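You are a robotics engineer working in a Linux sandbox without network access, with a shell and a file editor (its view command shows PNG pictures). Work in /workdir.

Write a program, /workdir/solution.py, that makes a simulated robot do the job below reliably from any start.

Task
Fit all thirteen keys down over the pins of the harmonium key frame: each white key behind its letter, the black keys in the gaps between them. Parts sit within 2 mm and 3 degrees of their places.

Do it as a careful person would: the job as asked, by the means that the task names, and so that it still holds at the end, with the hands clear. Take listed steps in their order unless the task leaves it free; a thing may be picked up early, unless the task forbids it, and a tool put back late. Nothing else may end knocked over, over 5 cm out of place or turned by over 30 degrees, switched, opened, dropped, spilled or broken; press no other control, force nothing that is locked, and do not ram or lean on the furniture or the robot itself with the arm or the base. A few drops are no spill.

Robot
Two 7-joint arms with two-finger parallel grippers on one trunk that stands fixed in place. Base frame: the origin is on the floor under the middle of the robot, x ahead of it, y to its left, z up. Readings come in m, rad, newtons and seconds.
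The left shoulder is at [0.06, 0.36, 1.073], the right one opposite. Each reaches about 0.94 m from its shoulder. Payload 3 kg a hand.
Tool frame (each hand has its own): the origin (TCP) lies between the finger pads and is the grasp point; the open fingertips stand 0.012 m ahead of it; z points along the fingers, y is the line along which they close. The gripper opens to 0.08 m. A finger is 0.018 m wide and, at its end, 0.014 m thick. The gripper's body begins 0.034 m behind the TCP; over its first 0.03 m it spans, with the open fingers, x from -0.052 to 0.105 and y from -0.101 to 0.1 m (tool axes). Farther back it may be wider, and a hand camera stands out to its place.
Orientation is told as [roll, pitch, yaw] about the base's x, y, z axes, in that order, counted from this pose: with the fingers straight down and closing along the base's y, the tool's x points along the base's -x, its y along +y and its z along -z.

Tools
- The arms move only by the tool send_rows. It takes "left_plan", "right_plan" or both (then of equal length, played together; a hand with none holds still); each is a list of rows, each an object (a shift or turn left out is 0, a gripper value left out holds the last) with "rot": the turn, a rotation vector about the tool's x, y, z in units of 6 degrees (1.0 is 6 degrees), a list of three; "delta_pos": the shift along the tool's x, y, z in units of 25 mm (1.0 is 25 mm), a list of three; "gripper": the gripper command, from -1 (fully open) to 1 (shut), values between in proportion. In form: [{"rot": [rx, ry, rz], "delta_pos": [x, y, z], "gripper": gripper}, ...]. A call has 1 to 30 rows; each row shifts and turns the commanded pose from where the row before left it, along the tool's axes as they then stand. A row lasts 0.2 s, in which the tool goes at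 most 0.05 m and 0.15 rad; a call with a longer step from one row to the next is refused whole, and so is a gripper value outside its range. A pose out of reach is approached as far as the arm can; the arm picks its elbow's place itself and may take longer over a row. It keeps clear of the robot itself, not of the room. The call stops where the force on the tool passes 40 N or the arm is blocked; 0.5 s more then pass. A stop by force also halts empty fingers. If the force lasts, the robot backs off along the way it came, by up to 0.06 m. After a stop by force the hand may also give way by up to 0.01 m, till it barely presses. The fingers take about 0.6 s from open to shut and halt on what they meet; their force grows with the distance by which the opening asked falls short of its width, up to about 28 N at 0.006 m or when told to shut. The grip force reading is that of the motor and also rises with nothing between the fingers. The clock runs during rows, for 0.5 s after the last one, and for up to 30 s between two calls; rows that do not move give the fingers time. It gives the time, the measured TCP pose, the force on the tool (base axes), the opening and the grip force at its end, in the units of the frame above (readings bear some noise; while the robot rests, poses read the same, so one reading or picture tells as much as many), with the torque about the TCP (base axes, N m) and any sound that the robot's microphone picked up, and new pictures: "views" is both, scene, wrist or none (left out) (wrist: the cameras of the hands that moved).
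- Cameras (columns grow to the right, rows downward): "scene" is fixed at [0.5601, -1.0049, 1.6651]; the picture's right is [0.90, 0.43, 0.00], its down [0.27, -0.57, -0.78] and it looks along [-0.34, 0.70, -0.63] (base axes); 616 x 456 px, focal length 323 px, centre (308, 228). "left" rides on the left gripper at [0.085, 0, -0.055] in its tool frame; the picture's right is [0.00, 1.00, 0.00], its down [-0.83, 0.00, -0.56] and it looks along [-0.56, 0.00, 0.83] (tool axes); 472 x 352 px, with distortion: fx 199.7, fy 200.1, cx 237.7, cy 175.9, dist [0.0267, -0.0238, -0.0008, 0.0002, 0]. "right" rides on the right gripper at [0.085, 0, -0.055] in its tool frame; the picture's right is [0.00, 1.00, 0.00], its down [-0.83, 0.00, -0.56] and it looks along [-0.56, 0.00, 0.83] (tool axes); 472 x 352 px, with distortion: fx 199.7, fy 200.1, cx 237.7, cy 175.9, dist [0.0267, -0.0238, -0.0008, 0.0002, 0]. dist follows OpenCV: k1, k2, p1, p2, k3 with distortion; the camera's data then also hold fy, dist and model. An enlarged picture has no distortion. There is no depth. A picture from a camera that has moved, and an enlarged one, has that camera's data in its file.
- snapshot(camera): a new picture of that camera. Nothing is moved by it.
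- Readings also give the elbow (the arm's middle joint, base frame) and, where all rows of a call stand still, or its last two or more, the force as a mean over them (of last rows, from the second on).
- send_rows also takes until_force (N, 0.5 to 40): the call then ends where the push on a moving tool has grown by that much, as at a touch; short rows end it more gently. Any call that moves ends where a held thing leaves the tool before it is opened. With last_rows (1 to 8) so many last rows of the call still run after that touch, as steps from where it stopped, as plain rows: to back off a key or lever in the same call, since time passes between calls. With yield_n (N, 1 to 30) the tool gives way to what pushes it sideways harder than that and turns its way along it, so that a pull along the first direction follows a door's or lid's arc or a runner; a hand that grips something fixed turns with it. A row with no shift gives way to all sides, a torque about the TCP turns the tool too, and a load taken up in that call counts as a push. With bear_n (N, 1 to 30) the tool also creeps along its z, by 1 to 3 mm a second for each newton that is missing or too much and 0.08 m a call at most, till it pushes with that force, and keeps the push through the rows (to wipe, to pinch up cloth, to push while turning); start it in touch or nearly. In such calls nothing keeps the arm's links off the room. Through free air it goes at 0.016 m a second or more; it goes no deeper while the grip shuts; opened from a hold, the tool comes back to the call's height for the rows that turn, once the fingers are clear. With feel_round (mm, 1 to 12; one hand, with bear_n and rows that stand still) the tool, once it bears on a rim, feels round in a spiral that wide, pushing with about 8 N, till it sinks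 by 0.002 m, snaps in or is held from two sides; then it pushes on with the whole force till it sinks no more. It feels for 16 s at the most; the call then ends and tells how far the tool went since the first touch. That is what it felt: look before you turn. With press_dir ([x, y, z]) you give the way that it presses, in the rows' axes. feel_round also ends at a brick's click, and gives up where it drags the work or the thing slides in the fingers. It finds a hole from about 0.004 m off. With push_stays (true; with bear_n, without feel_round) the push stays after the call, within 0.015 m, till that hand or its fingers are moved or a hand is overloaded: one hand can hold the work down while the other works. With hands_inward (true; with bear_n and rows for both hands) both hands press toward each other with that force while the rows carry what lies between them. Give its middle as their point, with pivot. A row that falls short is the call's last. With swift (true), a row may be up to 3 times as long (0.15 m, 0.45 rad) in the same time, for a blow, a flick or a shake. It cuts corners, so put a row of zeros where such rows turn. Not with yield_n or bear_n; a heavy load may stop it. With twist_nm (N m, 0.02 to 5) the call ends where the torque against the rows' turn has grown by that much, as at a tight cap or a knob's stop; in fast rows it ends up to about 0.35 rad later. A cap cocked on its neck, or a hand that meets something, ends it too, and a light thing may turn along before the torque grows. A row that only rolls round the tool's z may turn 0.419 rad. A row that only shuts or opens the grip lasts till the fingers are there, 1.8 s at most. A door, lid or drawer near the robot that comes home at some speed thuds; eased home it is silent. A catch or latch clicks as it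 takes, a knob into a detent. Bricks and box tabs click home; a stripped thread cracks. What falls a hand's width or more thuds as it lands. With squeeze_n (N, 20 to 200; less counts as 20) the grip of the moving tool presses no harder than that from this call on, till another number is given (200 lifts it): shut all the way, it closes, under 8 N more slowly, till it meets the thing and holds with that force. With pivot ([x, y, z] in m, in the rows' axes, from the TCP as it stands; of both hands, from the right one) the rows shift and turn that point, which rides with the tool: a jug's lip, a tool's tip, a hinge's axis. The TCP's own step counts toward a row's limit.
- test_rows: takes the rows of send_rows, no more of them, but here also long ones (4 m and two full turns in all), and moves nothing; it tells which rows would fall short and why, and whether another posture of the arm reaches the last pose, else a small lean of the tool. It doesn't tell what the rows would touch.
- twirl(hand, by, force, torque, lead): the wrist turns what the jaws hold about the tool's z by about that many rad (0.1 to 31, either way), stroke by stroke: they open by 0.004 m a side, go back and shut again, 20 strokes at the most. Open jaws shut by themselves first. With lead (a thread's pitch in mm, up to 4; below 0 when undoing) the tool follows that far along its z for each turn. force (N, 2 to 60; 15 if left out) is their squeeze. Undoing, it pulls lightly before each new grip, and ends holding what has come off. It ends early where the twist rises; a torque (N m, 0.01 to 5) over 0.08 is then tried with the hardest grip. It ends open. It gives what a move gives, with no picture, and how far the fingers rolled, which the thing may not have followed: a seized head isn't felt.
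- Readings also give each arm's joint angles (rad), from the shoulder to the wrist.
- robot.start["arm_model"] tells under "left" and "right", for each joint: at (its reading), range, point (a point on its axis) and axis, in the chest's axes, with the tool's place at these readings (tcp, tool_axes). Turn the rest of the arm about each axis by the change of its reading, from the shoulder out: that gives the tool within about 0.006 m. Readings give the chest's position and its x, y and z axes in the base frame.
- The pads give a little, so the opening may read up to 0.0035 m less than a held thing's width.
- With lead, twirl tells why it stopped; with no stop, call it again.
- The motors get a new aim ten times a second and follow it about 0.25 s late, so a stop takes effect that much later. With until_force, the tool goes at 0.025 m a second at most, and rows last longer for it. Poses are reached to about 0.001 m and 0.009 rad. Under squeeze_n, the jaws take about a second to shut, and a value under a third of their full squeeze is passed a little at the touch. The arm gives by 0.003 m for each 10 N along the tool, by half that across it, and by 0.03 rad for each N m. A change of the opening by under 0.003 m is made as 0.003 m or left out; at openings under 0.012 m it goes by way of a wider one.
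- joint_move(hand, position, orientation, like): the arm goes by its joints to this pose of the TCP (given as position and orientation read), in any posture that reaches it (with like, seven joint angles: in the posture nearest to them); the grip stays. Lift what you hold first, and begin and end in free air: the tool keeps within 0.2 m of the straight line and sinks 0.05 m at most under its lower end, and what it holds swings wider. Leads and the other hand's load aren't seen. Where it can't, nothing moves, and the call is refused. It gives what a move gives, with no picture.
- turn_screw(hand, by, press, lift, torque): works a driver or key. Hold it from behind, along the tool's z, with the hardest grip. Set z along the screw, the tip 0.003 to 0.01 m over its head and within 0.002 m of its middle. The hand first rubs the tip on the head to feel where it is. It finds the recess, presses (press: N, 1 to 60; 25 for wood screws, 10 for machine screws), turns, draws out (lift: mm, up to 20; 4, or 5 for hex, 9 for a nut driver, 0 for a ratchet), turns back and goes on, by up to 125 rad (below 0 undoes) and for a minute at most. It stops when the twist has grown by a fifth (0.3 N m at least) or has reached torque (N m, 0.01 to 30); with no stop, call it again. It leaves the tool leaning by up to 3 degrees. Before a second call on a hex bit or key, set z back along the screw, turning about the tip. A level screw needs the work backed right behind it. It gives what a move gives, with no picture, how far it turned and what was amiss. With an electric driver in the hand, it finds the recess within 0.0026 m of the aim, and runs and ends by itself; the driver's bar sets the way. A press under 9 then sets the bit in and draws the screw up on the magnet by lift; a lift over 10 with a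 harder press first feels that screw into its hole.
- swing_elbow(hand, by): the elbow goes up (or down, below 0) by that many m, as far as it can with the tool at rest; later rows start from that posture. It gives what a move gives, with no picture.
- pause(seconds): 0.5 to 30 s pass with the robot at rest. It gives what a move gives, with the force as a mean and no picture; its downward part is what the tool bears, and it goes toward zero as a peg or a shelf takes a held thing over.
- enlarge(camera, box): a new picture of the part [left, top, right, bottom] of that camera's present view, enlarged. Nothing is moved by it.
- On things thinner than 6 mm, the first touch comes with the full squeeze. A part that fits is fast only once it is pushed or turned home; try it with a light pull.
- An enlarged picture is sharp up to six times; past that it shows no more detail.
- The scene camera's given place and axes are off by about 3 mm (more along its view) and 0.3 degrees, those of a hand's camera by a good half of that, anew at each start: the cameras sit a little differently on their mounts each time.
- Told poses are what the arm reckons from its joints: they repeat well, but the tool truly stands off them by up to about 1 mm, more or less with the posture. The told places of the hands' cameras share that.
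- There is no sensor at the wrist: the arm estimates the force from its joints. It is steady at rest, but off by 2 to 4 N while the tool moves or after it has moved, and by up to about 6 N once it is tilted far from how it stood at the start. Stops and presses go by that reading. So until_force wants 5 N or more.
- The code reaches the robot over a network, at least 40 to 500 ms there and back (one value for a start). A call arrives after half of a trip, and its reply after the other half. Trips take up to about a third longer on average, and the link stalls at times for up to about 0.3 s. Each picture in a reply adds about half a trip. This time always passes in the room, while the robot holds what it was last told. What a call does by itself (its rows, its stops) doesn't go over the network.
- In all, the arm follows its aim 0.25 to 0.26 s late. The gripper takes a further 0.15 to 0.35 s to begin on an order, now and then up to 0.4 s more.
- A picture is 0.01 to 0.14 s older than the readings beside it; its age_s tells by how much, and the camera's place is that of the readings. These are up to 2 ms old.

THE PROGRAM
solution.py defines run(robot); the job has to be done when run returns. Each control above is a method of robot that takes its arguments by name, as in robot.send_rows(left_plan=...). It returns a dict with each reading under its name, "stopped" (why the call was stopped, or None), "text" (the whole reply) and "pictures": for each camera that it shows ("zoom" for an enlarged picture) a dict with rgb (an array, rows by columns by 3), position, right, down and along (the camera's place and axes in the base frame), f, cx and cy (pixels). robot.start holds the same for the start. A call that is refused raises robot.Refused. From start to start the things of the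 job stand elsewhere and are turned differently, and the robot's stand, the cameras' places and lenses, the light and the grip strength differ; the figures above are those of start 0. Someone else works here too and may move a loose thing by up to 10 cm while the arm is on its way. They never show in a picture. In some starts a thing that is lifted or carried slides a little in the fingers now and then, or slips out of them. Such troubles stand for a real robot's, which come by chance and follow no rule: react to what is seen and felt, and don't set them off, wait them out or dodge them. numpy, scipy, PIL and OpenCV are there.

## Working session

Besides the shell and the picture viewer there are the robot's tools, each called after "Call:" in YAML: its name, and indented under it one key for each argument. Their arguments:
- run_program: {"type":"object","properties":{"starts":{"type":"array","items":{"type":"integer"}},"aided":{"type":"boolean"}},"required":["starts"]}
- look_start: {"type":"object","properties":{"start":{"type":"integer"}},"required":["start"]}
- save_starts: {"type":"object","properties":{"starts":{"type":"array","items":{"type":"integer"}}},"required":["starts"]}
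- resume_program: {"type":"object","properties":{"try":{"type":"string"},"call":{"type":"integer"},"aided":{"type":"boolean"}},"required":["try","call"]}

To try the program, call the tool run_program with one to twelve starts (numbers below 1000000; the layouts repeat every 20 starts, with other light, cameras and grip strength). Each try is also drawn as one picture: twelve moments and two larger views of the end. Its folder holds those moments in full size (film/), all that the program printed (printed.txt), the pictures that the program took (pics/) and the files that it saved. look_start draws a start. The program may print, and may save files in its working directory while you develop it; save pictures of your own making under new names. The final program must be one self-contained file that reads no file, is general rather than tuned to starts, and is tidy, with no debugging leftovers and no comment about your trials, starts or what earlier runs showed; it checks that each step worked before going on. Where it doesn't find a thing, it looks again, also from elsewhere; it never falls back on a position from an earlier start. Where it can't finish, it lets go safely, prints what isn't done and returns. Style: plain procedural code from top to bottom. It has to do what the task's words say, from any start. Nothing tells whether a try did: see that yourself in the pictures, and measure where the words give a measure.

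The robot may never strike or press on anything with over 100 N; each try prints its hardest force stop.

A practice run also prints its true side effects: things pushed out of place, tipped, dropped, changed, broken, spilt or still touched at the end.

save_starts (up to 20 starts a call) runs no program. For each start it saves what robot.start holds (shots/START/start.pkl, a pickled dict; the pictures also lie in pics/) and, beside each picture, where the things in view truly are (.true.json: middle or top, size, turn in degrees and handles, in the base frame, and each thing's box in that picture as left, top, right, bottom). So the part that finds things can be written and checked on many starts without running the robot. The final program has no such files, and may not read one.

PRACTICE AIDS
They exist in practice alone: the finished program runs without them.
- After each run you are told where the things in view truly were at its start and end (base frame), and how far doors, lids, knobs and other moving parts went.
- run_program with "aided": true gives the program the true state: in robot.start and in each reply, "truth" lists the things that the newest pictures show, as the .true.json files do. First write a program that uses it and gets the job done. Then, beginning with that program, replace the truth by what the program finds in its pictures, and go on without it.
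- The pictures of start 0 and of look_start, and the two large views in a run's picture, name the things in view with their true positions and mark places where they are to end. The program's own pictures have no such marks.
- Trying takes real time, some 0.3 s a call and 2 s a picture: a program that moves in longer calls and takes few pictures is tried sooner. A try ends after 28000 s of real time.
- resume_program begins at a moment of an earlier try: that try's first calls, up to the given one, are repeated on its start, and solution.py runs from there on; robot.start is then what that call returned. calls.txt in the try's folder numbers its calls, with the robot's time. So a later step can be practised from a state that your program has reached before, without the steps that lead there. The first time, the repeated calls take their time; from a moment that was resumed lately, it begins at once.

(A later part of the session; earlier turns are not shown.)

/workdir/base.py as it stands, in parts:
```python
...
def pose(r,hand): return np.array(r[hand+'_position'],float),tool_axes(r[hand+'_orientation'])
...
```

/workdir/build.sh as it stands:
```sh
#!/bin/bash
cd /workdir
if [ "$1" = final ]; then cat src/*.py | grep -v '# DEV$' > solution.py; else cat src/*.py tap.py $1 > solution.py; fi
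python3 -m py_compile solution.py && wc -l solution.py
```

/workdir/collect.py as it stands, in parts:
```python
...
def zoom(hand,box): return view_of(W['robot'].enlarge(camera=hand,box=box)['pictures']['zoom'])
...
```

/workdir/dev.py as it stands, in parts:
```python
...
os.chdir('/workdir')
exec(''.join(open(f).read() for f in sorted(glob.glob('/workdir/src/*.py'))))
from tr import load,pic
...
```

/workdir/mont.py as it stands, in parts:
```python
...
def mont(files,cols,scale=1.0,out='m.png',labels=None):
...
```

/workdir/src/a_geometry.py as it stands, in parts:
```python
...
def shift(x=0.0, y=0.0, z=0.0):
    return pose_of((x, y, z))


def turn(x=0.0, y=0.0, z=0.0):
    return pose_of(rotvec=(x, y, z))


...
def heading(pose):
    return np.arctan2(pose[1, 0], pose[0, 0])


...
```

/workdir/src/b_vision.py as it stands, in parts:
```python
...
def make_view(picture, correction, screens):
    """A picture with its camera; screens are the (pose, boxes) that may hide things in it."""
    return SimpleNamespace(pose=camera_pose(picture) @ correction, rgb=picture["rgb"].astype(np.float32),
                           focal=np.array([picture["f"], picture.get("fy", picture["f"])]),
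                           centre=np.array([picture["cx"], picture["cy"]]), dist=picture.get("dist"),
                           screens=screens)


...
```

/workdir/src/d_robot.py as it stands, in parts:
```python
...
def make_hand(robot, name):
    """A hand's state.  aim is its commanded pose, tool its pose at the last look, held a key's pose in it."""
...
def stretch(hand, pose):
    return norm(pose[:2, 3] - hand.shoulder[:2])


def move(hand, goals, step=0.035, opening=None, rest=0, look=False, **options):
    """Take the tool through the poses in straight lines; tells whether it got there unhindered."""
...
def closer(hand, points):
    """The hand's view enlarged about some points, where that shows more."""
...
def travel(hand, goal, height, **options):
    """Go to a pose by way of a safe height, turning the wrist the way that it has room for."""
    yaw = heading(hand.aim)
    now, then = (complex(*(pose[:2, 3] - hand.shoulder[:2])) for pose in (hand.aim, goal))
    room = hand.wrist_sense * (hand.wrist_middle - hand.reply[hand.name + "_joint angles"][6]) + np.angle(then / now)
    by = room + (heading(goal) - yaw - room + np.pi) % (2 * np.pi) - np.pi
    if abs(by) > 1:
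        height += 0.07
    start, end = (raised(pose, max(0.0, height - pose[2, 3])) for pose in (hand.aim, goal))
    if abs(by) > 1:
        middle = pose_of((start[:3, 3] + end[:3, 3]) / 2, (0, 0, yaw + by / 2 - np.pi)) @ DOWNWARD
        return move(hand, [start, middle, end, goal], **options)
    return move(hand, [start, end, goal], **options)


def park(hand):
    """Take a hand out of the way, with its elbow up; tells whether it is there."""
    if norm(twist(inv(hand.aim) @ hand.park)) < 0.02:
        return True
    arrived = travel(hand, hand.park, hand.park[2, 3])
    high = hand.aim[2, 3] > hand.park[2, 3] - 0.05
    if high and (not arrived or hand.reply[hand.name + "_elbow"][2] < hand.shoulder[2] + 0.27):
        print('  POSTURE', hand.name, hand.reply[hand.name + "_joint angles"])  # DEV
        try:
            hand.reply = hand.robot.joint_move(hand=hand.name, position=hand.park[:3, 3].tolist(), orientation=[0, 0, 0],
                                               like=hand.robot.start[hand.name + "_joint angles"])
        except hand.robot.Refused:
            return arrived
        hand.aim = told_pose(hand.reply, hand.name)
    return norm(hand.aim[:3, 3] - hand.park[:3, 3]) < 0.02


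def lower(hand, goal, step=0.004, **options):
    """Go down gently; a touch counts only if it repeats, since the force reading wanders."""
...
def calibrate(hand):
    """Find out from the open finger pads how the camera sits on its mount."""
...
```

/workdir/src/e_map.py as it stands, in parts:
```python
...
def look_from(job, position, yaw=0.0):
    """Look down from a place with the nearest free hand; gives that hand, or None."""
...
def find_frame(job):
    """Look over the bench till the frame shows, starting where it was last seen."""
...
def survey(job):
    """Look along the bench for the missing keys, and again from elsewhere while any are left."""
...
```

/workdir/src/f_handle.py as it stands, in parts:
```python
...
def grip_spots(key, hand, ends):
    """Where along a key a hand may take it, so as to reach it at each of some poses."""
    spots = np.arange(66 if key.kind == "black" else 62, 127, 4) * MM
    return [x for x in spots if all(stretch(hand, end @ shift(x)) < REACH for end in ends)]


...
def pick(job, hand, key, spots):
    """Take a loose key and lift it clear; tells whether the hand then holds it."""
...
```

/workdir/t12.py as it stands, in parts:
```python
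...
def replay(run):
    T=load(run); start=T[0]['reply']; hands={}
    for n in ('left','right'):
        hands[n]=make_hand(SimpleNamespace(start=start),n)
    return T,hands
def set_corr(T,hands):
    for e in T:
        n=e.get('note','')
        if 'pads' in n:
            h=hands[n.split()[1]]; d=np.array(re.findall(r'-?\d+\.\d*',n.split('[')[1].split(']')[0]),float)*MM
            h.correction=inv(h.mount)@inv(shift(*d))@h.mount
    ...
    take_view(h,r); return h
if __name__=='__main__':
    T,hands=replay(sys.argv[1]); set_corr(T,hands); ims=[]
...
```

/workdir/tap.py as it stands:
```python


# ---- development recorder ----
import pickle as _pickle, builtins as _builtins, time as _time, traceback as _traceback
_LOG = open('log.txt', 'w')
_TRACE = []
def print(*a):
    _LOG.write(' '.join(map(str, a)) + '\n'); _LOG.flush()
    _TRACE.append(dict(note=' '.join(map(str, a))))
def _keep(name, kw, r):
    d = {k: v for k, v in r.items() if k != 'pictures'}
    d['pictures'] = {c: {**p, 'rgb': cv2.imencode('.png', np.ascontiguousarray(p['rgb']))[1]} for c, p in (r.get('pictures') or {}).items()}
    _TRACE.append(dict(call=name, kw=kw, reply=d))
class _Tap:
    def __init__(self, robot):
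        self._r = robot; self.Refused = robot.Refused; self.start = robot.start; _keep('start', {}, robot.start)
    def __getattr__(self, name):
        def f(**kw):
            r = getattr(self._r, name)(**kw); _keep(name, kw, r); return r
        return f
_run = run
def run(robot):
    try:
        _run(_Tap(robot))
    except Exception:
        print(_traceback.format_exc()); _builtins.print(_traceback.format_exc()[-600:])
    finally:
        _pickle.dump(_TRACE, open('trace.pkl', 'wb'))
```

View /workdir/v/a.png

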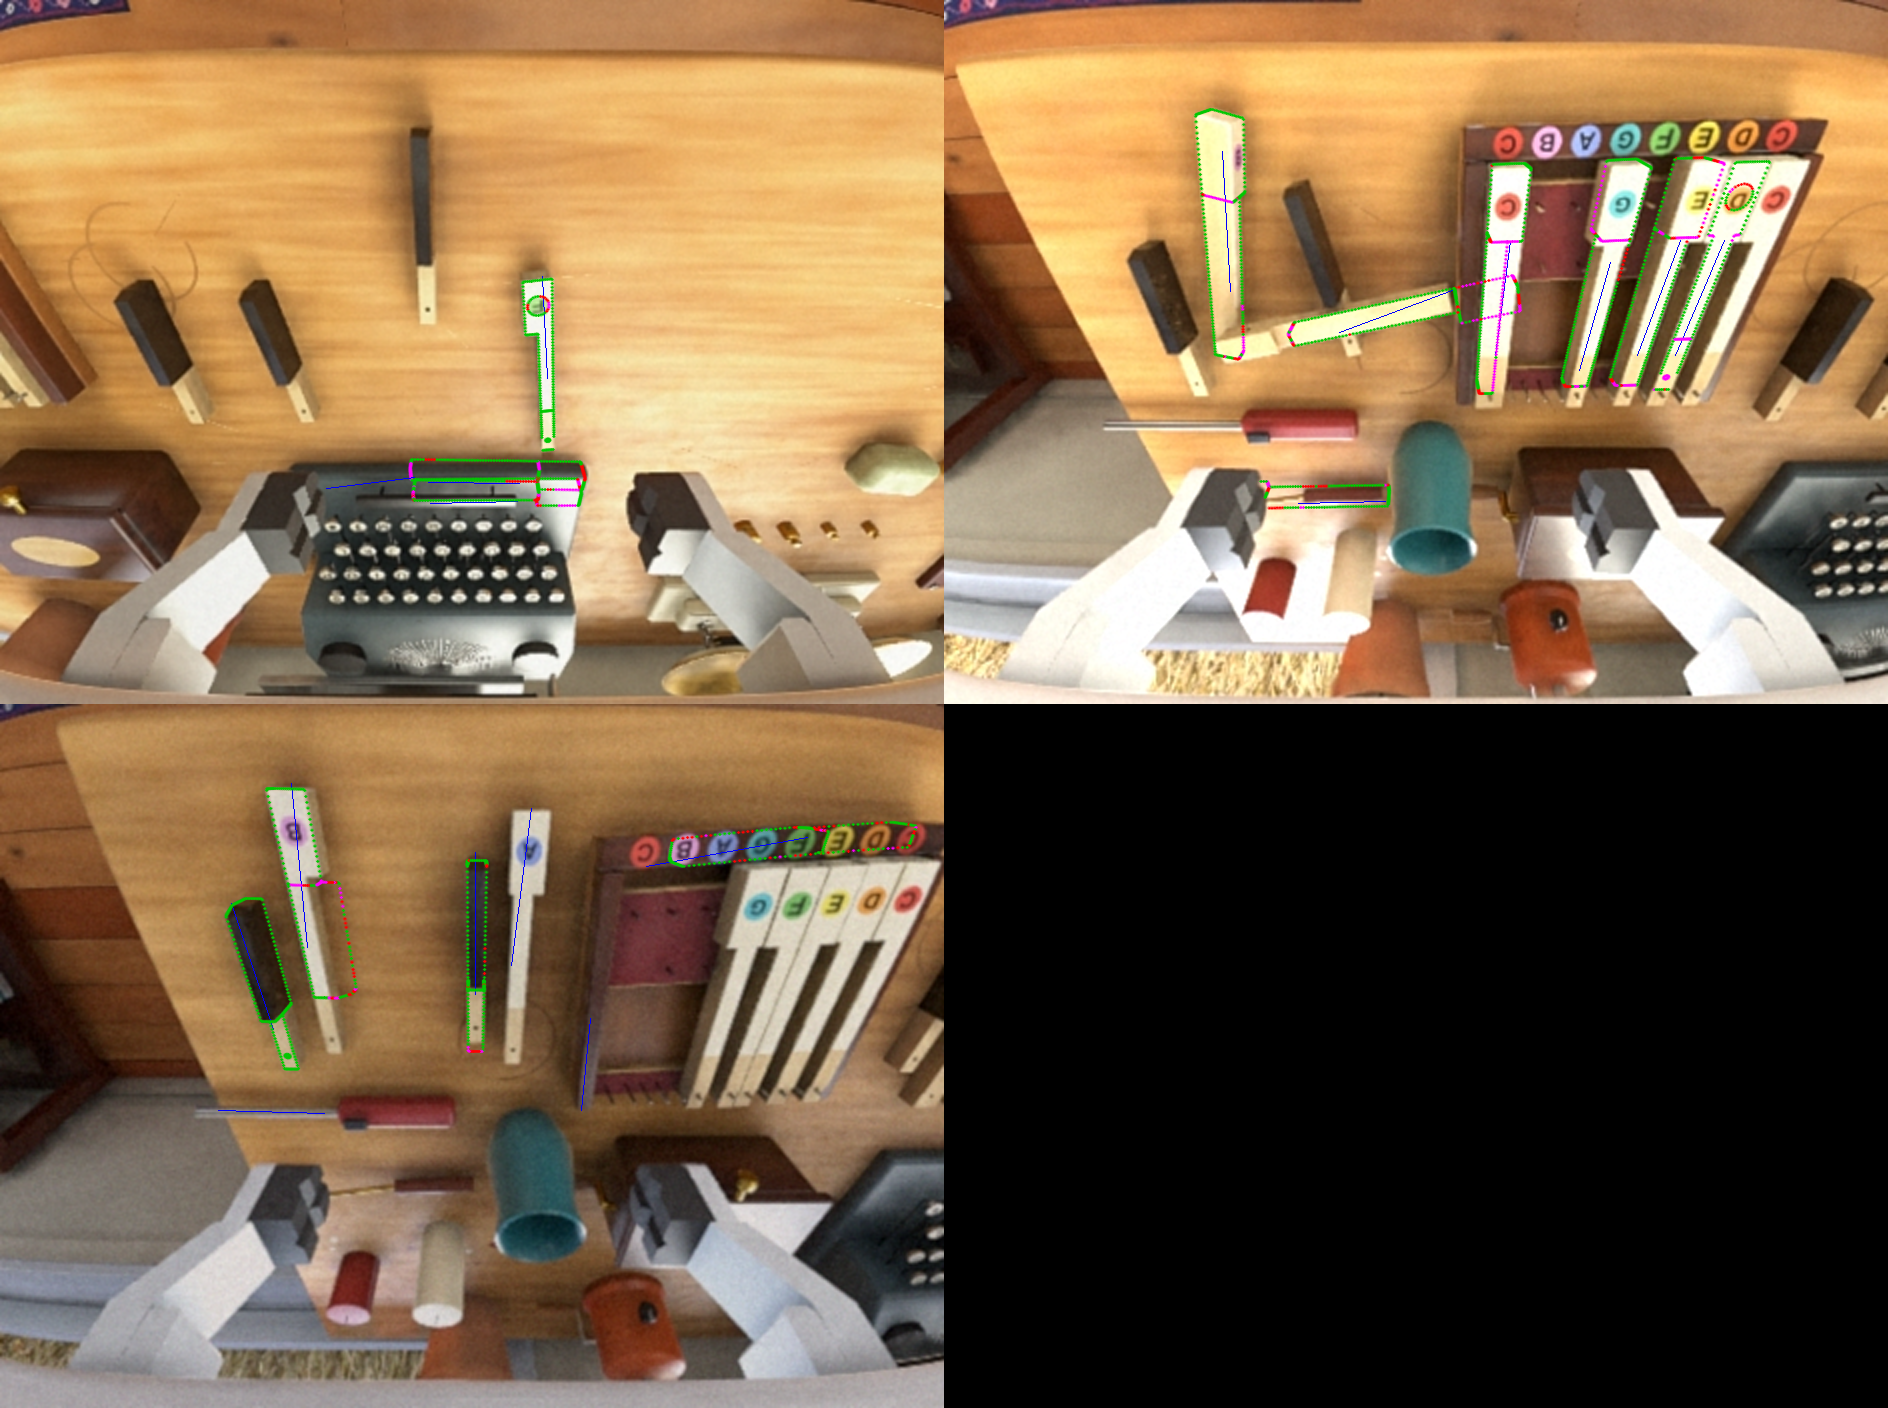

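```bash
cd /workdir && python3 - <<'E'
def sub(f,a,b):
    s=open('/workdir/src/'+f).read(); assert s.count(a)==1,(f,a,s.count(a)); open('/workdir/src/'+f,'w').write(s.replace(a,b))
sub('d_robot.py','''        height += 0.07
''','''        height = max(height, hand.park[2, 3] - 0.1)
''')
sub('d_robot.py','arrived = travel(hand, hand.park, hand.park[2, 3])','arrived = travel(hand, hand.park, hand.park[2, 3] - 0.1)')
E
cat > x3.py <<'E'
def _run(robot):
    job = SimpleNamespace(hands=[make_hand(robot, "left"), make_hand(robot, "right")], frame=None,
                          loose=[], fitted={}, lain=[], mistaken=[], lost_at=None)
    for hand in sorted(job.hands, key=lambda hand: norm(hand.aim[:3, 3] - hand.park[:3, 3])):
        travel(hand, hand.park, hand.park[2, 3], opening=0.08, rest=2, look=True); calibrate(hand)
    find_frame(job); survey(job)
    rng=np.random.default_rng(int(job.frame[0,3]*1e6))
    ks=list(job.loose); rng.shuffle(ks)
    for key in ks:
        hand=min(job.hands,key=lambda h:stretch(h,key.pose@shift(.1)))
        spots=grip_spots(key,hand,[key.pose])
        if not spots or abs(heading(key.pose))>1 or not pick(job,hand,key,spots): continue
        inward=-np.sign(key.pose[1,3]-job.frame[1,3])
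        g=shift(rng.uniform(0,.02),inward*rng.uniform(-0.005,.03),rng.uniform(0,.04))@hand.aim@turn(z=rng.uniform(-.45,.45))@turn(x=rng.uniform(-.3,.3))
        move(hand,[g]); move(hand,[g],opening=0.05,rest=6); hand.held=None
        at=hand.aim[:3,3]
        h=look_from(job,(at[0]-0.03,at[1],1.05)) or hand
        name='black key' if key.kind=='black' else 'white %s key'%key.kind.lower()
        ts=[t for t in h.reply.get('truth',[]) if t['name']==name]
        if not ts: print('GONE'); continue
        t=min(ts,key=lambda t:norm(np.array(t['centre'][:2])-at[:2]))
        print('DROP',key.kind,at.round(3).tolist(),t)
        c=np.array(t['centre'])+np.r_[rng.normal(0,.015,2),0]
        for dx,dy in ((-0.09,0),(0.01,-0.09),(0.01,0.09)):
            h=look_from(job,(c[0]+dx,c[1]+dy,1.0))
            if h: closer(h,c+np.array([[-.12,0,0],[.12,0,0],[0,-.12,0],[0,.12,0]]))
        print('END')
    for h in job.hands: park(h)
E
./build.sh x3.py
```

```text
1214 solution.py
```

Call:
run_program:
  starts: [0,21,44,66,93,115]
  aided: true

```text
start 0: the program ran to its end; ended at 397 s after 192 calls; force stops 0; side effects: none; picture: runs/015_start0/film.png
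truly, at the start (base frame, m): harmonium key frame middle [0.598, -0.044, 0.826], turned -92.0 degrees; white low c key middle [0.626, -0.298, 0.81], turned -90.0 degrees; black key middle [0.713, 0.146, 0.816], turned -92.0 degrees; white d key middle [0.591, -0.456, 0.81], turned -90.0 degrees; black key middle [0.649, -0.251, 0.816], turned -91.0 degrees; white e key middle [0.637, 0.308, 0.81], turned -89.0 degrees; white f key middle [0.697, 0.408, 0.81], turned -77.0 degrees; black key middle [0.645, 0.343, 0.816], turned -90.0 degrees; white g key middle [0.612, 0.106, 0.81], turned -90.0 degrees; black key middle [0.587, -0.394, 0.816], turned -102.0 degrees; white a key middle [0.602, -0.204, 0.81], turned -94.0 degrees; black key middle [0.639, 0.245, 0.816], turned -75.0 degrees; white b key middle [0.627, -0.341, 0.81], turned -90.0 degrees; white high c key middle [0.666, 0.185, 0.81], turned -92.0 degrees; lighter trigger middle [0.775, -0.352, 0.83], slid to -0.0 (shut 0.0, open 0.003); long gas lighter middle [0.775, -0.384, 0.812], turned -90.0 degrees
truly, at the end (base frame, m): harmonium key frame middle [0.598, -0.044, 0.826], turned -92.0 degrees; white low c key middle [0.626, -0.298, 0.81], turned -90.0 degrees; black key middle [0.72, 0.144, 0.806], turned 116.0 degrees; white d key middle [0.585, -0.436, 0.81], turned -97.0 degrees; black key middle [0.663, -0.205, 0.836], turned -105.0 degrees; white e key middle [0.637, 0.309, 0.81], turned -89.0 degrees; white f key middle [0.736, 0.341, 0.811], turned -72.0 degrees; black key middle [0.646, 0.281, 0.806], turned 91.0 degrees; white g key middle [0.629, 0.09, 0.81], turned -83.0 degrees; black key middle [0.599, -0.391, 0.806], turned 104.0 degrees; white a key middle [0.634, -0.216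, 0.81], turned 102.0 degrees; black key middle [0.621, 0.265, 0.817], turned -89.0 degrees; white b key middle [0.635, -0.322, 0.825], turned -121.0 degrees; white high c key middle [0.675, 0.146, 0.823], turned -23.0 degrees; lighter trigger middle [0.775, -0.352, 0.83], slid to -0.0 (shut 0.0, open 0.003); long gas lighter middle [0.775, -0.384, 0.812], turned -90.0 degrees
truly, parts that move: lighter trigger slides from 0 (shut) to 3 (open) mm: -0 at the start, -0 to -0 on the way, -0 at the end; music box lid turns from 0 (shut) to 100 (open) degrees: -0 at the start, -0 to -0 on the way, -0 at the end; typewriter stop key slides from 0 (shut) to 12 (open) mm: -0 at the start, -0 to -0 on the way, -0 at the end; typewriter comma key slides from 0 (shut) to 12 (open) mm: -0 at the start, -0 to -0 on the way, -0 at the end; typewriter space bar slides from 0 (shut) to 10 (open) mm: -0 at the start, -0 to -0 on the way, -0 at the end; typewriter M key slides from 0 (shut) to 12 (open) mm: -0 at the start, -0 to -0 on the way, -0 at the end; typewriter N key slides from 0 (shut) to 12 (open) mm: -0 at the start, -0 to -0 on the way, -0 at the end; typewriter V key slides from 0 (shut) to 12 (open) mm: -0 at the start, -0 to -0 on the way, -0 at the end

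start 21: the program ran to its end; ended at 408 s after 183 calls; force stops 0; side effects: octave d on the floor; picture: runs/015_start21/film.png
truly, at the start (base frame, m): harmonium key frame middle [0.603, 0.006, 0.826], turned -86.0 degrees; white low c key middle [0.614, -0.243, 0.81], turned -94.0 degrees; black key middle [0.651, 0.199, 0.816], turned -90.0 degrees; white d key middle [0.597, -0.424, 0.81], turned -93.0 degrees; black key middle [0.649, -0.201, 0.816], turned -91.0 degrees; white e key middle [0.675, 0.352, 0.81], turned -94.0 degrees; white f key middle [0.703, 0.443, 0.81], turned -92.0 degrees; black key middle [0.62, 0.403, 0.816], turned -91.0 degrees; white g key middle [0.681, 0.153, 0.81], turned -92.0 degrees; black key middle [0.645, -0.37, 0.816], turned -89.0 degrees; white a key middle [0.628, -0.155, 0.81], turned -92.0 degrees; black key middle [0.644, 0.302, 0.816], turned -89.0 degrees; white b key middle [0.646, -0.301, 0.81], turned -95.0 degrees; white high c key middle [0.614, 0.243, 0.81], turned -91.0 degrees; lighter trigger middle [0.775, -0.302, 0.83], slid to -0.0 (shut 0.0, open 0.003); long gas lighter middle [0.775, -0.334, 0.812], turned -90.0 degrees
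truly, at the end (base frame, m): harmonium key frame middle [0.603, 0.006, 0.826], turned -86.0 degrees; white low c key middle [0.624, -0.324, 0.808], turned 174.0 degrees; black key middle [0.668, 0.208, 0.806], turned 73.0 degrees; white d key middle [0.616, -0.798, 0.01], turned -81.0 degrees; black key middle [0.64, -0.211, 0.806], turned 86.0 degrees; white e key middle [0.672, 0.321, 0.811], turned -109.0 degrees; white f key middle [0.696, 0.405, 0.81], turned -110.0 degrees; black key middle [0.618, 0.383, 0.806], turned 95.0 degrees; white g key middle [0.662, 0.214, 0.822], turned -92.0 degrees; black key middle [0.664, -0.368, 0.806], turned 110.0 degrees; white a key middle [0.656, -0.14, 0.81], turned -102.0 degrees; black key middle [0.642, 0.257, 0.815], turned 91.0 degrees; white b key middle [0.646, -0.303, 0.81], turned -95.0 degrees; white high c key middle [0.629, 0.283, 0.81], turned -89.0 degrees; lighter trigger middle [0.775, -0.302, 0.83], slid to -0.0 (shut 0.0, open 0.003)
truly, parts that move: lighter trigger slides from 0 (shut) to 3 (open) mm: -0 at the start, -0 to -0 on the way, -0 at the end; music box lid turns from 0 (shut) to 100 (open) degrees: -0 at the start, -0 to -0 on the way, -0 at the end; typewriter stop key slides from 0 (shut) to 12 (open) mm: -0 at the start, -0 to -0 on the way, -0 at the end; typewriter comma key slides from 0 (shut) to 12 (open) mm: -0 at the start, -0 to -0 on the way, -0 at the end; typewriter space bar slides from 0 (shut) to 10 (open) mm: -0 at the start, -0 to -0 on the way, -0 at the end; typewriter M key slides from 0 (shut) to 12 (open) mm: -0 at the start, -0 to -0 on the way, -0 at the end; typewriter V key slides from 0 (shut) to 12 (open) mm: -0 at the start, -0 to -0 on the way, -0 at the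 end; typewriter C key slides from 0 (shut) to 12 (open) mm: -0 at the start, -0 to -0 on the way, -0 at the end

start 44: the program ran to its end; ended at 310 s after 140 calls; force stops 0; side effects: none; picture: runs/015_start44/film.png
truly, at the start (base frame, m): harmonium key frame middle [0.655, 0.007, 0.826], turned -88.0 degrees; white low c key middle [0.697, -0.248, 0.81], turned -85.0 degrees; black key middle [0.78, 0.199, 0.816], turned -84.0 degrees; white d key middle [0.654, -0.398, 0.81], turned -98.0 degrees; black key middle [0.669, -0.203, 0.816], turned -87.0 degrees; white e key middle [0.675, 0.345, 0.81], turned -81.0 degrees; white f key middle [0.78, 0.469, 0.81], turned -117.0 degrees; black key middle [0.695, 0.393, 0.816], turned -90.0 degrees; white g key middle [0.707, 0.153, 0.81], turned -90.0 degrees; black key middle [0.698, -0.351, 0.816], turned -90.0 degrees; white a key middle [0.692, -0.148, 0.81], turned -93.0 degrees; black key middle [0.675, 0.282, 0.816], turned -92.0 degrees; white b key middle [0.657, -0.31, 0.81], turned -85.0 degrees; white high c key middle [0.695, 0.244, 0.81], turned -91.0 degrees; music box lid middle [0.917, 0.045, 0.882], turned to -0.0 degrees (shut 0.0, open 100.0); walnut music box middle [0.92, 0.045, 0.837], turned -90.0 degrees
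truly, at the end (base frame, m): 
truly, parts that move: music box lid turns from 0 (shut) to 100 (open) degrees: -0 at the start, -0 to -0 on the way, -0 at the end; lighter trigger slides from 0 (shut) to 3 (open) mm: -0 at the start, -0 to -0 on the way, -0 at the end; typewriter stop key slides from 0 (shut) to 12 (open) mm: -0 at the start, -0 to -0 on the way, -0 at the end; typewriter comma key slides from 0 (shut) to 12 (open) mm: -0 at the start, -0 to -0 on the way, -0 at the end; typewriter space bar slides from 0 (shut) to 10 (open) mm: -0 at the start, -0 to -0 on the way, -0 at the end; typewriter M key slides from 0 (shut) to 12 (open) mm: -0 at the start, -0 to -0 on the way, -0 at the end; typewriter N key slides from 0 (shut) to 12 (open) mm: -0 at the start, -0 to -0 on the way, -0 at the end; typewriter B key slides from 0 (shut) to 12 (open) mm: -0 at the start, -0 to -0 on the way, -0 at the end

start 66: the program ran to its end; ended at 348 s after 134 calls; force stops 0; side effects: octave d on the floor; octave sharp on the floor; picture: runs/015_start66/film.png
truly, at the start (base frame, m): harmonium key frame middle [0.637, -0.052, 0.826], turned -90.0 degrees; white low c key middle [0.608, -0.29, 0.81], turned -87.0 degrees; black key middle [0.667, 0.154, 0.816], turned -90.0 degrees; white d key middle [0.619, -0.462, 0.81], turned -89.0 degrees; black key middle [0.647, -0.245, 0.816], turned -86.0 degrees; white e key middle [0.657, 0.282, 0.81], turned -91.0 degrees; white f key middle [0.647, 0.391, 0.81], turned -96.0 degrees; black key middle [0.675, 0.331, 0.816], turned -80.0 degrees; white g key middle [0.648, 0.099, 0.81], turned -85.0 degrees; black key middle [0.673, -0.418, 0.816], turned -96.0 degrees; white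 a key middle [0.638, -0.196, 0.81], turned -91.0 degrees; black key middle [0.634, 0.235, 0.816], turned -88.0 degrees; white b key middle [0.639, -0.356, 0.81], turned -86.0 degrees; white high c key middle [0.632, 0.195, 0.81], turned -88.0 degrees; music box lid middle [0.867, -0.005, 0.882], turned to -0.0 degrees (shut 0.0, open 100.0); lighter trigger middle [0.775, -0.352, 0.83], slid to -0.0 (shut 0.0, open 0.003)
truly, at the end (base frame, m): 
truly, parts that move: music box lid turns from 0 (shut) to 100 (open) degrees: -0 at the start, -0 to -0 on the way, -0 at the end; lighter trigger slides from 0 (shut) to 3 (open) mm: -0 at the start, -0 to -0 on the way, -0 at the end; typewriter stop key slides from 0 (shut) to 12 (open) mm: -0 at the start, -0 to -0 on the way, -0 at the end; typewriter comma key slides from 0 (shut) to 12 (open) mm: -0 at the start, -0 to -0 on the way, -0 at the end; typewriter space bar slides from 0 (shut) to 10 (open) mm: -0 at the start, -0 to -0 on the way, -0 at the end; typewriter M key slides from 0 (shut) to 12 (open) mm: -0 at the start, -0 to -0 on the way, -0 at the end

start 93: the program ran to its end; ended at 389 s after 171 calls; force stops 2, the hardest at 40 N; side effects: octave d on the floor; picture: runs/015_start93/film.png
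truly, at the start (base frame, m): harmonium key frame middle [0.639, -0.049, 0.826], turned -85.0 degrees; white low c key middle [0.638, -0.305, 0.81], turned -89.0 degrees; black key middle [0.656, 0.155, 0.816], turned -92.0 degrees; white d key middle [0.602, -0.461, 0.81], turned -95.0 degrees; black key middle [0.637, -0.264, 0.816], turned -87.0 degrees; white e key middle [0.648, 0.294, 0.81], turned -89.0 degrees; white f key middle [0.604, 0.424, 0.81], turned -95.0 degrees; black key middle [0.742, 0.358, 0.816], turned -90.0 degrees; white g key middle [0.585, 0.105, 0.81], turned -88.0 degrees; black key middle [0.587, -0.406, 0.816], turned -89.0 degrees; white a key middle [0.622, -0.21, 0.81], turned -93.0 degrees; black key middle [0.632, 0.24, 0.816], turned -89.0 degrees; white b key middle [0.595, -0.347, 0.81], turned -90.0 degrees; white high c key middle [0.66, 0.202, 0.81], turned -88.0 degrees; music box lid middle [0.867, -0.005, 0.882], turned to -0.0 degrees (shut 0.0, open 100.0)
truly, at the end (base frame, m): harmonium key frame middle [0.639, -0.049, 0.826], turned -85.0 degrees; white low c key middle [0.637, -0.286, 0.81], turned -80.0 degrees; black key middle [0.666, 0.169, 0.806], turned 80.0 degrees; white d key middle [0.894, -1.331, 0.01], turned -82.0 degrees; black key middle [0.642, -0.228, 0.806], turned 103.0 degrees; white e key middle [0.659, 0.28, 0.81], turned 77.0 degrees; white f key middle [0.595, 0.333, 0.811], turned -94.0 degrees; black key middle [0.757, 0.331, 0.816], turned -58.0 degrees; white g key middle [0.598, 0.088, 0.81], turned 108.0 degrees; black key middle [0.598, -0.336, 0.826], turned 83.0 degrees; white a key middle [0.622, -0.201, 0.81], turned -91.0 degrees; black key middle [0.647, 0.206, 0.826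], turned -90.0 degrees; white b key middle [0.595, -0.347, 0.81], turned -90.0 degrees; white high c key middle [0.66, 0.201, 0.81], turned -87.0 degrees; long gas lighter middle [0.775, -0.384, 0.812], turned -90.0 degrees
truly, parts that move: music box lid turns from 0 (shut) to 100 (open) degrees: -0 at the start, -0 to -0 on the way, -0 at the end; lighter trigger slides from 0 (shut) to 3 (open) mm: -0 at the start, -0 to -0 on the way, -0 at the end; typewriter stop key slides from 0 (shut) to 12 (open) mm: -0 at the start, -0 to -0 on the way, -0 at the end; typewriter comma key slides from 0 (shut) to 12 (open) mm: -0 at the start, -0 to -0 on the way, -0 at the end; typewriter space bar slides from 0 (shut) to 10 (open) mm: -0 at the start, -0 to -0 on the way, -0 at the end; typewriter M key slides from 0 (shut) to 12 (open) mm: -0 at the start, -0 to -0 on the way, -0 at the end; typewriter B key slides from 0 (shut) to 12 (open) mm: -0 at the start, -0 to -0 on the way, -0 at the end; typewriter N key slides from 0 (shut) to 12 (open) mm: -0 at the start, -0 to -0 on the way, -0 at the end

start 115: the program ran to its end; ended at 432 s after 198 calls; force stops 0; side effects: octave d on the floor; octave sharp on the floor; picture: runs/015_start115/film.png
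truly, at the start (base frame, m): harmonium key frame middle [0.607, 0.053, 0.826], turned -90.0 degrees; white low c key middle [0.61, -0.187, 0.81], turned -89.0 degrees; black key middle [0.59, 0.243, 0.816], turned -89.0 degrees; white d key middle [0.594, -0.364, 0.81], turned -87.0 degrees; black key middle [0.667, -0.15, 0.816], turned -91.0 degrees; white e key middle [0.69, 0.401, 0.81], turned -90.0 degrees; white f key middle [0.604, 0.482, 0.81], turned -88.0 degrees; black key middle [0.652, 0.439, 0.816], turned -94.0 degrees; white g key middle [0.648, 0.198, 0.81], turned -84.0 degrees; black key middle [0.62, -0.318, 0.816], turned -95.0 degrees; white a key middle [0.598, -0.102, 0.81], turned -95.0 degrees; black key middle [0.636, 0.351, 0.816], turned -88.0 degrees; white b key middle [0.638, -0.25, 0.81], turned -93.0 degrees; white high c key middle [0.695, 0.296, 0.81], turned -94.0 degrees; lighter trigger middle [0.775, -0.252, 0.83], slid to -0.0 (shut 0.0, open 0.003); long gas lighter middle [0.775, -0.284, 0.812], turned -90.0 degrees
truly, at the end (base frame, m): harmonium key frame middle [0.607, 0.053, 0.826], turned -90.0 degrees; white low c key middle [0.614, -0.202, 0.808], turned 163.0 degrees; black key middle [0.559, 0.262, 0.806], turned -137.0 degrees; white d key middle [0.651, -0.48, 0.01], turned -144.0 degrees; black key middle [0.654, -0.079, 0.806], turned 78.0 degrees; white e key middle [0.704, 0.376, 0.811], turned 70.0 degrees; white f key middle [0.627, 0.491, 0.811], turned -99.0 degrees; black key middle [0.661, 0.437, 0.806], turned 64.0 degrees; white g key middle [0.648, 0.197, 0.81], turned -85.0 degrees; black key middle [0.511, -0.743, 0.006], turned 142.0 degrees; white a key middle [0.588, -0.124, 0.809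], turned -20.0 degrees; black key middle [0.648, 0.339, 0.823], turned -74.0 degrees; white b key middle [0.64, -0.271, 0.81], turned -103.0 degrees; white high c key middle [0.685, 0.226, 0.828], turned 66.0 degrees
truly, parts that move: lighter trigger slides from 0 (shut) to 3 (open) mm: -0 at the start, -0 to -0 on the way, -0 at the end; music box lid turns from 0 (shut) to 100 (open) degrees: -0 at the start, -0 to -0 on the way, -0 at the end; typewriter stop key slides from 0 (shut) to 12 (open) mm: -0 at the start, -0 to -0 on the way, -0 at the end; typewriter comma key slides from 0 (shut) to 12 (open) mm: -0 at the start, -0 to -0 on the way, -0 at the end; typewriter space bar slides from 0 (shut) to 10 (open) mm: -0 at the start, -0 to -0 on the way, -0 at the end; typewriter M key slides from 0 (shut) to 12 (open) mm: -0 at the start, -0 to -0 on the way, -0 at the end; typewriter V key slides from 0 (shut) to 12 (open) mm: -0 at the start, -0 to -0 on the way, -0 at the end; typewriter N key slides from 0 (shut) to 12 (open) mm: -0 at the start, -0 to -0 on the way, -0 at the end
```

```bash
cd /workdir && cat > drops.py <<'E'
from t12 import *
import ast,pickle
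def cases():
    out=[]
    for d in sorted(glob.glob('runs/015_*')):
        T,hands=replay(d[5:]); set_corr(T,hands)
        for i,e in enumerate(T):
            n=e.get('note','')
            if not n.startswith('DROP'): continue
            kind=re.match(r'DROP (low C|high C|\w+)',n).group(1); pos=np.array(ast.literal_eval(n[n.index('['):n.index(']')+1])); t=ast.literal_eval(n[n.index('{'):])
            if t['centre'][2]<0.7: continue
            h=at(T,hands,i); c=SimpleNamespace(run=d[9:],kind=kind,at=pos,truth=t,wide=h.view,near=[],zoom=[],all=h.reply['truth'],tool=h.tool)
            j=i+1
            while T[j].get('note')!='END':
                p=T[j].get('reply',{}).get('pictures',{})
                if 'zoom' in p: c.zoom[-1]=make_view(pic(p['zoom']),h.correction,h.view.screens)
                elif p: h=at(T,hands,j); c.near.append(h.view); c.zoom.append(h.view)
                j+=1
            out.append(c)
    return out
if __name__=='__main__':
    C=cases(); pickle.dump(C,open('drops.pkl','wb')); print(len(C)); print(C[0].truth)
    print(' | '.join('%d %s z%d t%s'%(i,c.kind,c.truth['centre'][2]*1000-800,c.truth.get('tilt')) for i,c in enumerate(C)))
    ims=[]
    sel=[c for c in C if c.truth['centre'][2]>0.8175][:6]
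    for c in sel: ims+=[v.rgb[...,::-1].astype(np.uint8) for v in c.zoom[1:3]]
    mont(ims,4,1,'v/a.png')
E
python3 drops.py; nproc
```

```text
47
{'name': 'white d key', 'centre': [0.585, -0.436, 0.81], 'size': [0.022, 0.19, 0.02], 'yaw': -97.0, 'tilt': 0, 'foot_top_z': [0.8, 0.82]}
0 D z10 t0 | 1 B z25 t15 | 2 black z26 t90 | 3 black z6 t90 | 4 A z10 t180 | 5 high C z23 t90 | 6 black z36 t0 | 7 F z11 t90 | 8 black z18 t85 | 9 G z10 t0 | 10 black z6 t90 | 11 E z11 t90 | 12 black z6 t90 | 13 black z6 t90 | 14 high C z28 t172 | 15 black z6 t90 | 16 black z6 t90 | 17 B z10 t0 | 18 A z9 t90 | 19 F z11 t90 | 20 black z23 t7 | 21 low C z8 t90 | 22 F z10 t0 | 23 E z11 t90 | 24 high C z10 t0 | 25 black z15 t132 | 26 black z6 t90 | 27 black z6 t90 | 28 low C z8 t90 | 29 black z6 t90 | 30 G z22 t0 | 31 A z10 t0 | 32 high C z22 t175 | 33 black z6 t90 | 34 G z9 t90 | 35 black z17 t156 | 36 low C z8 t90 | 37 high C z10 t0 | 38 low C z10 t0 | 39 black z16 t138 | 40 G z10 t180 | 41 black z6 t90 | 42 black z16 t0 | 43 E z10 t180 | 44 black z26 t90 | 45 black z26 t90 | 46 F z11 t90
2
```

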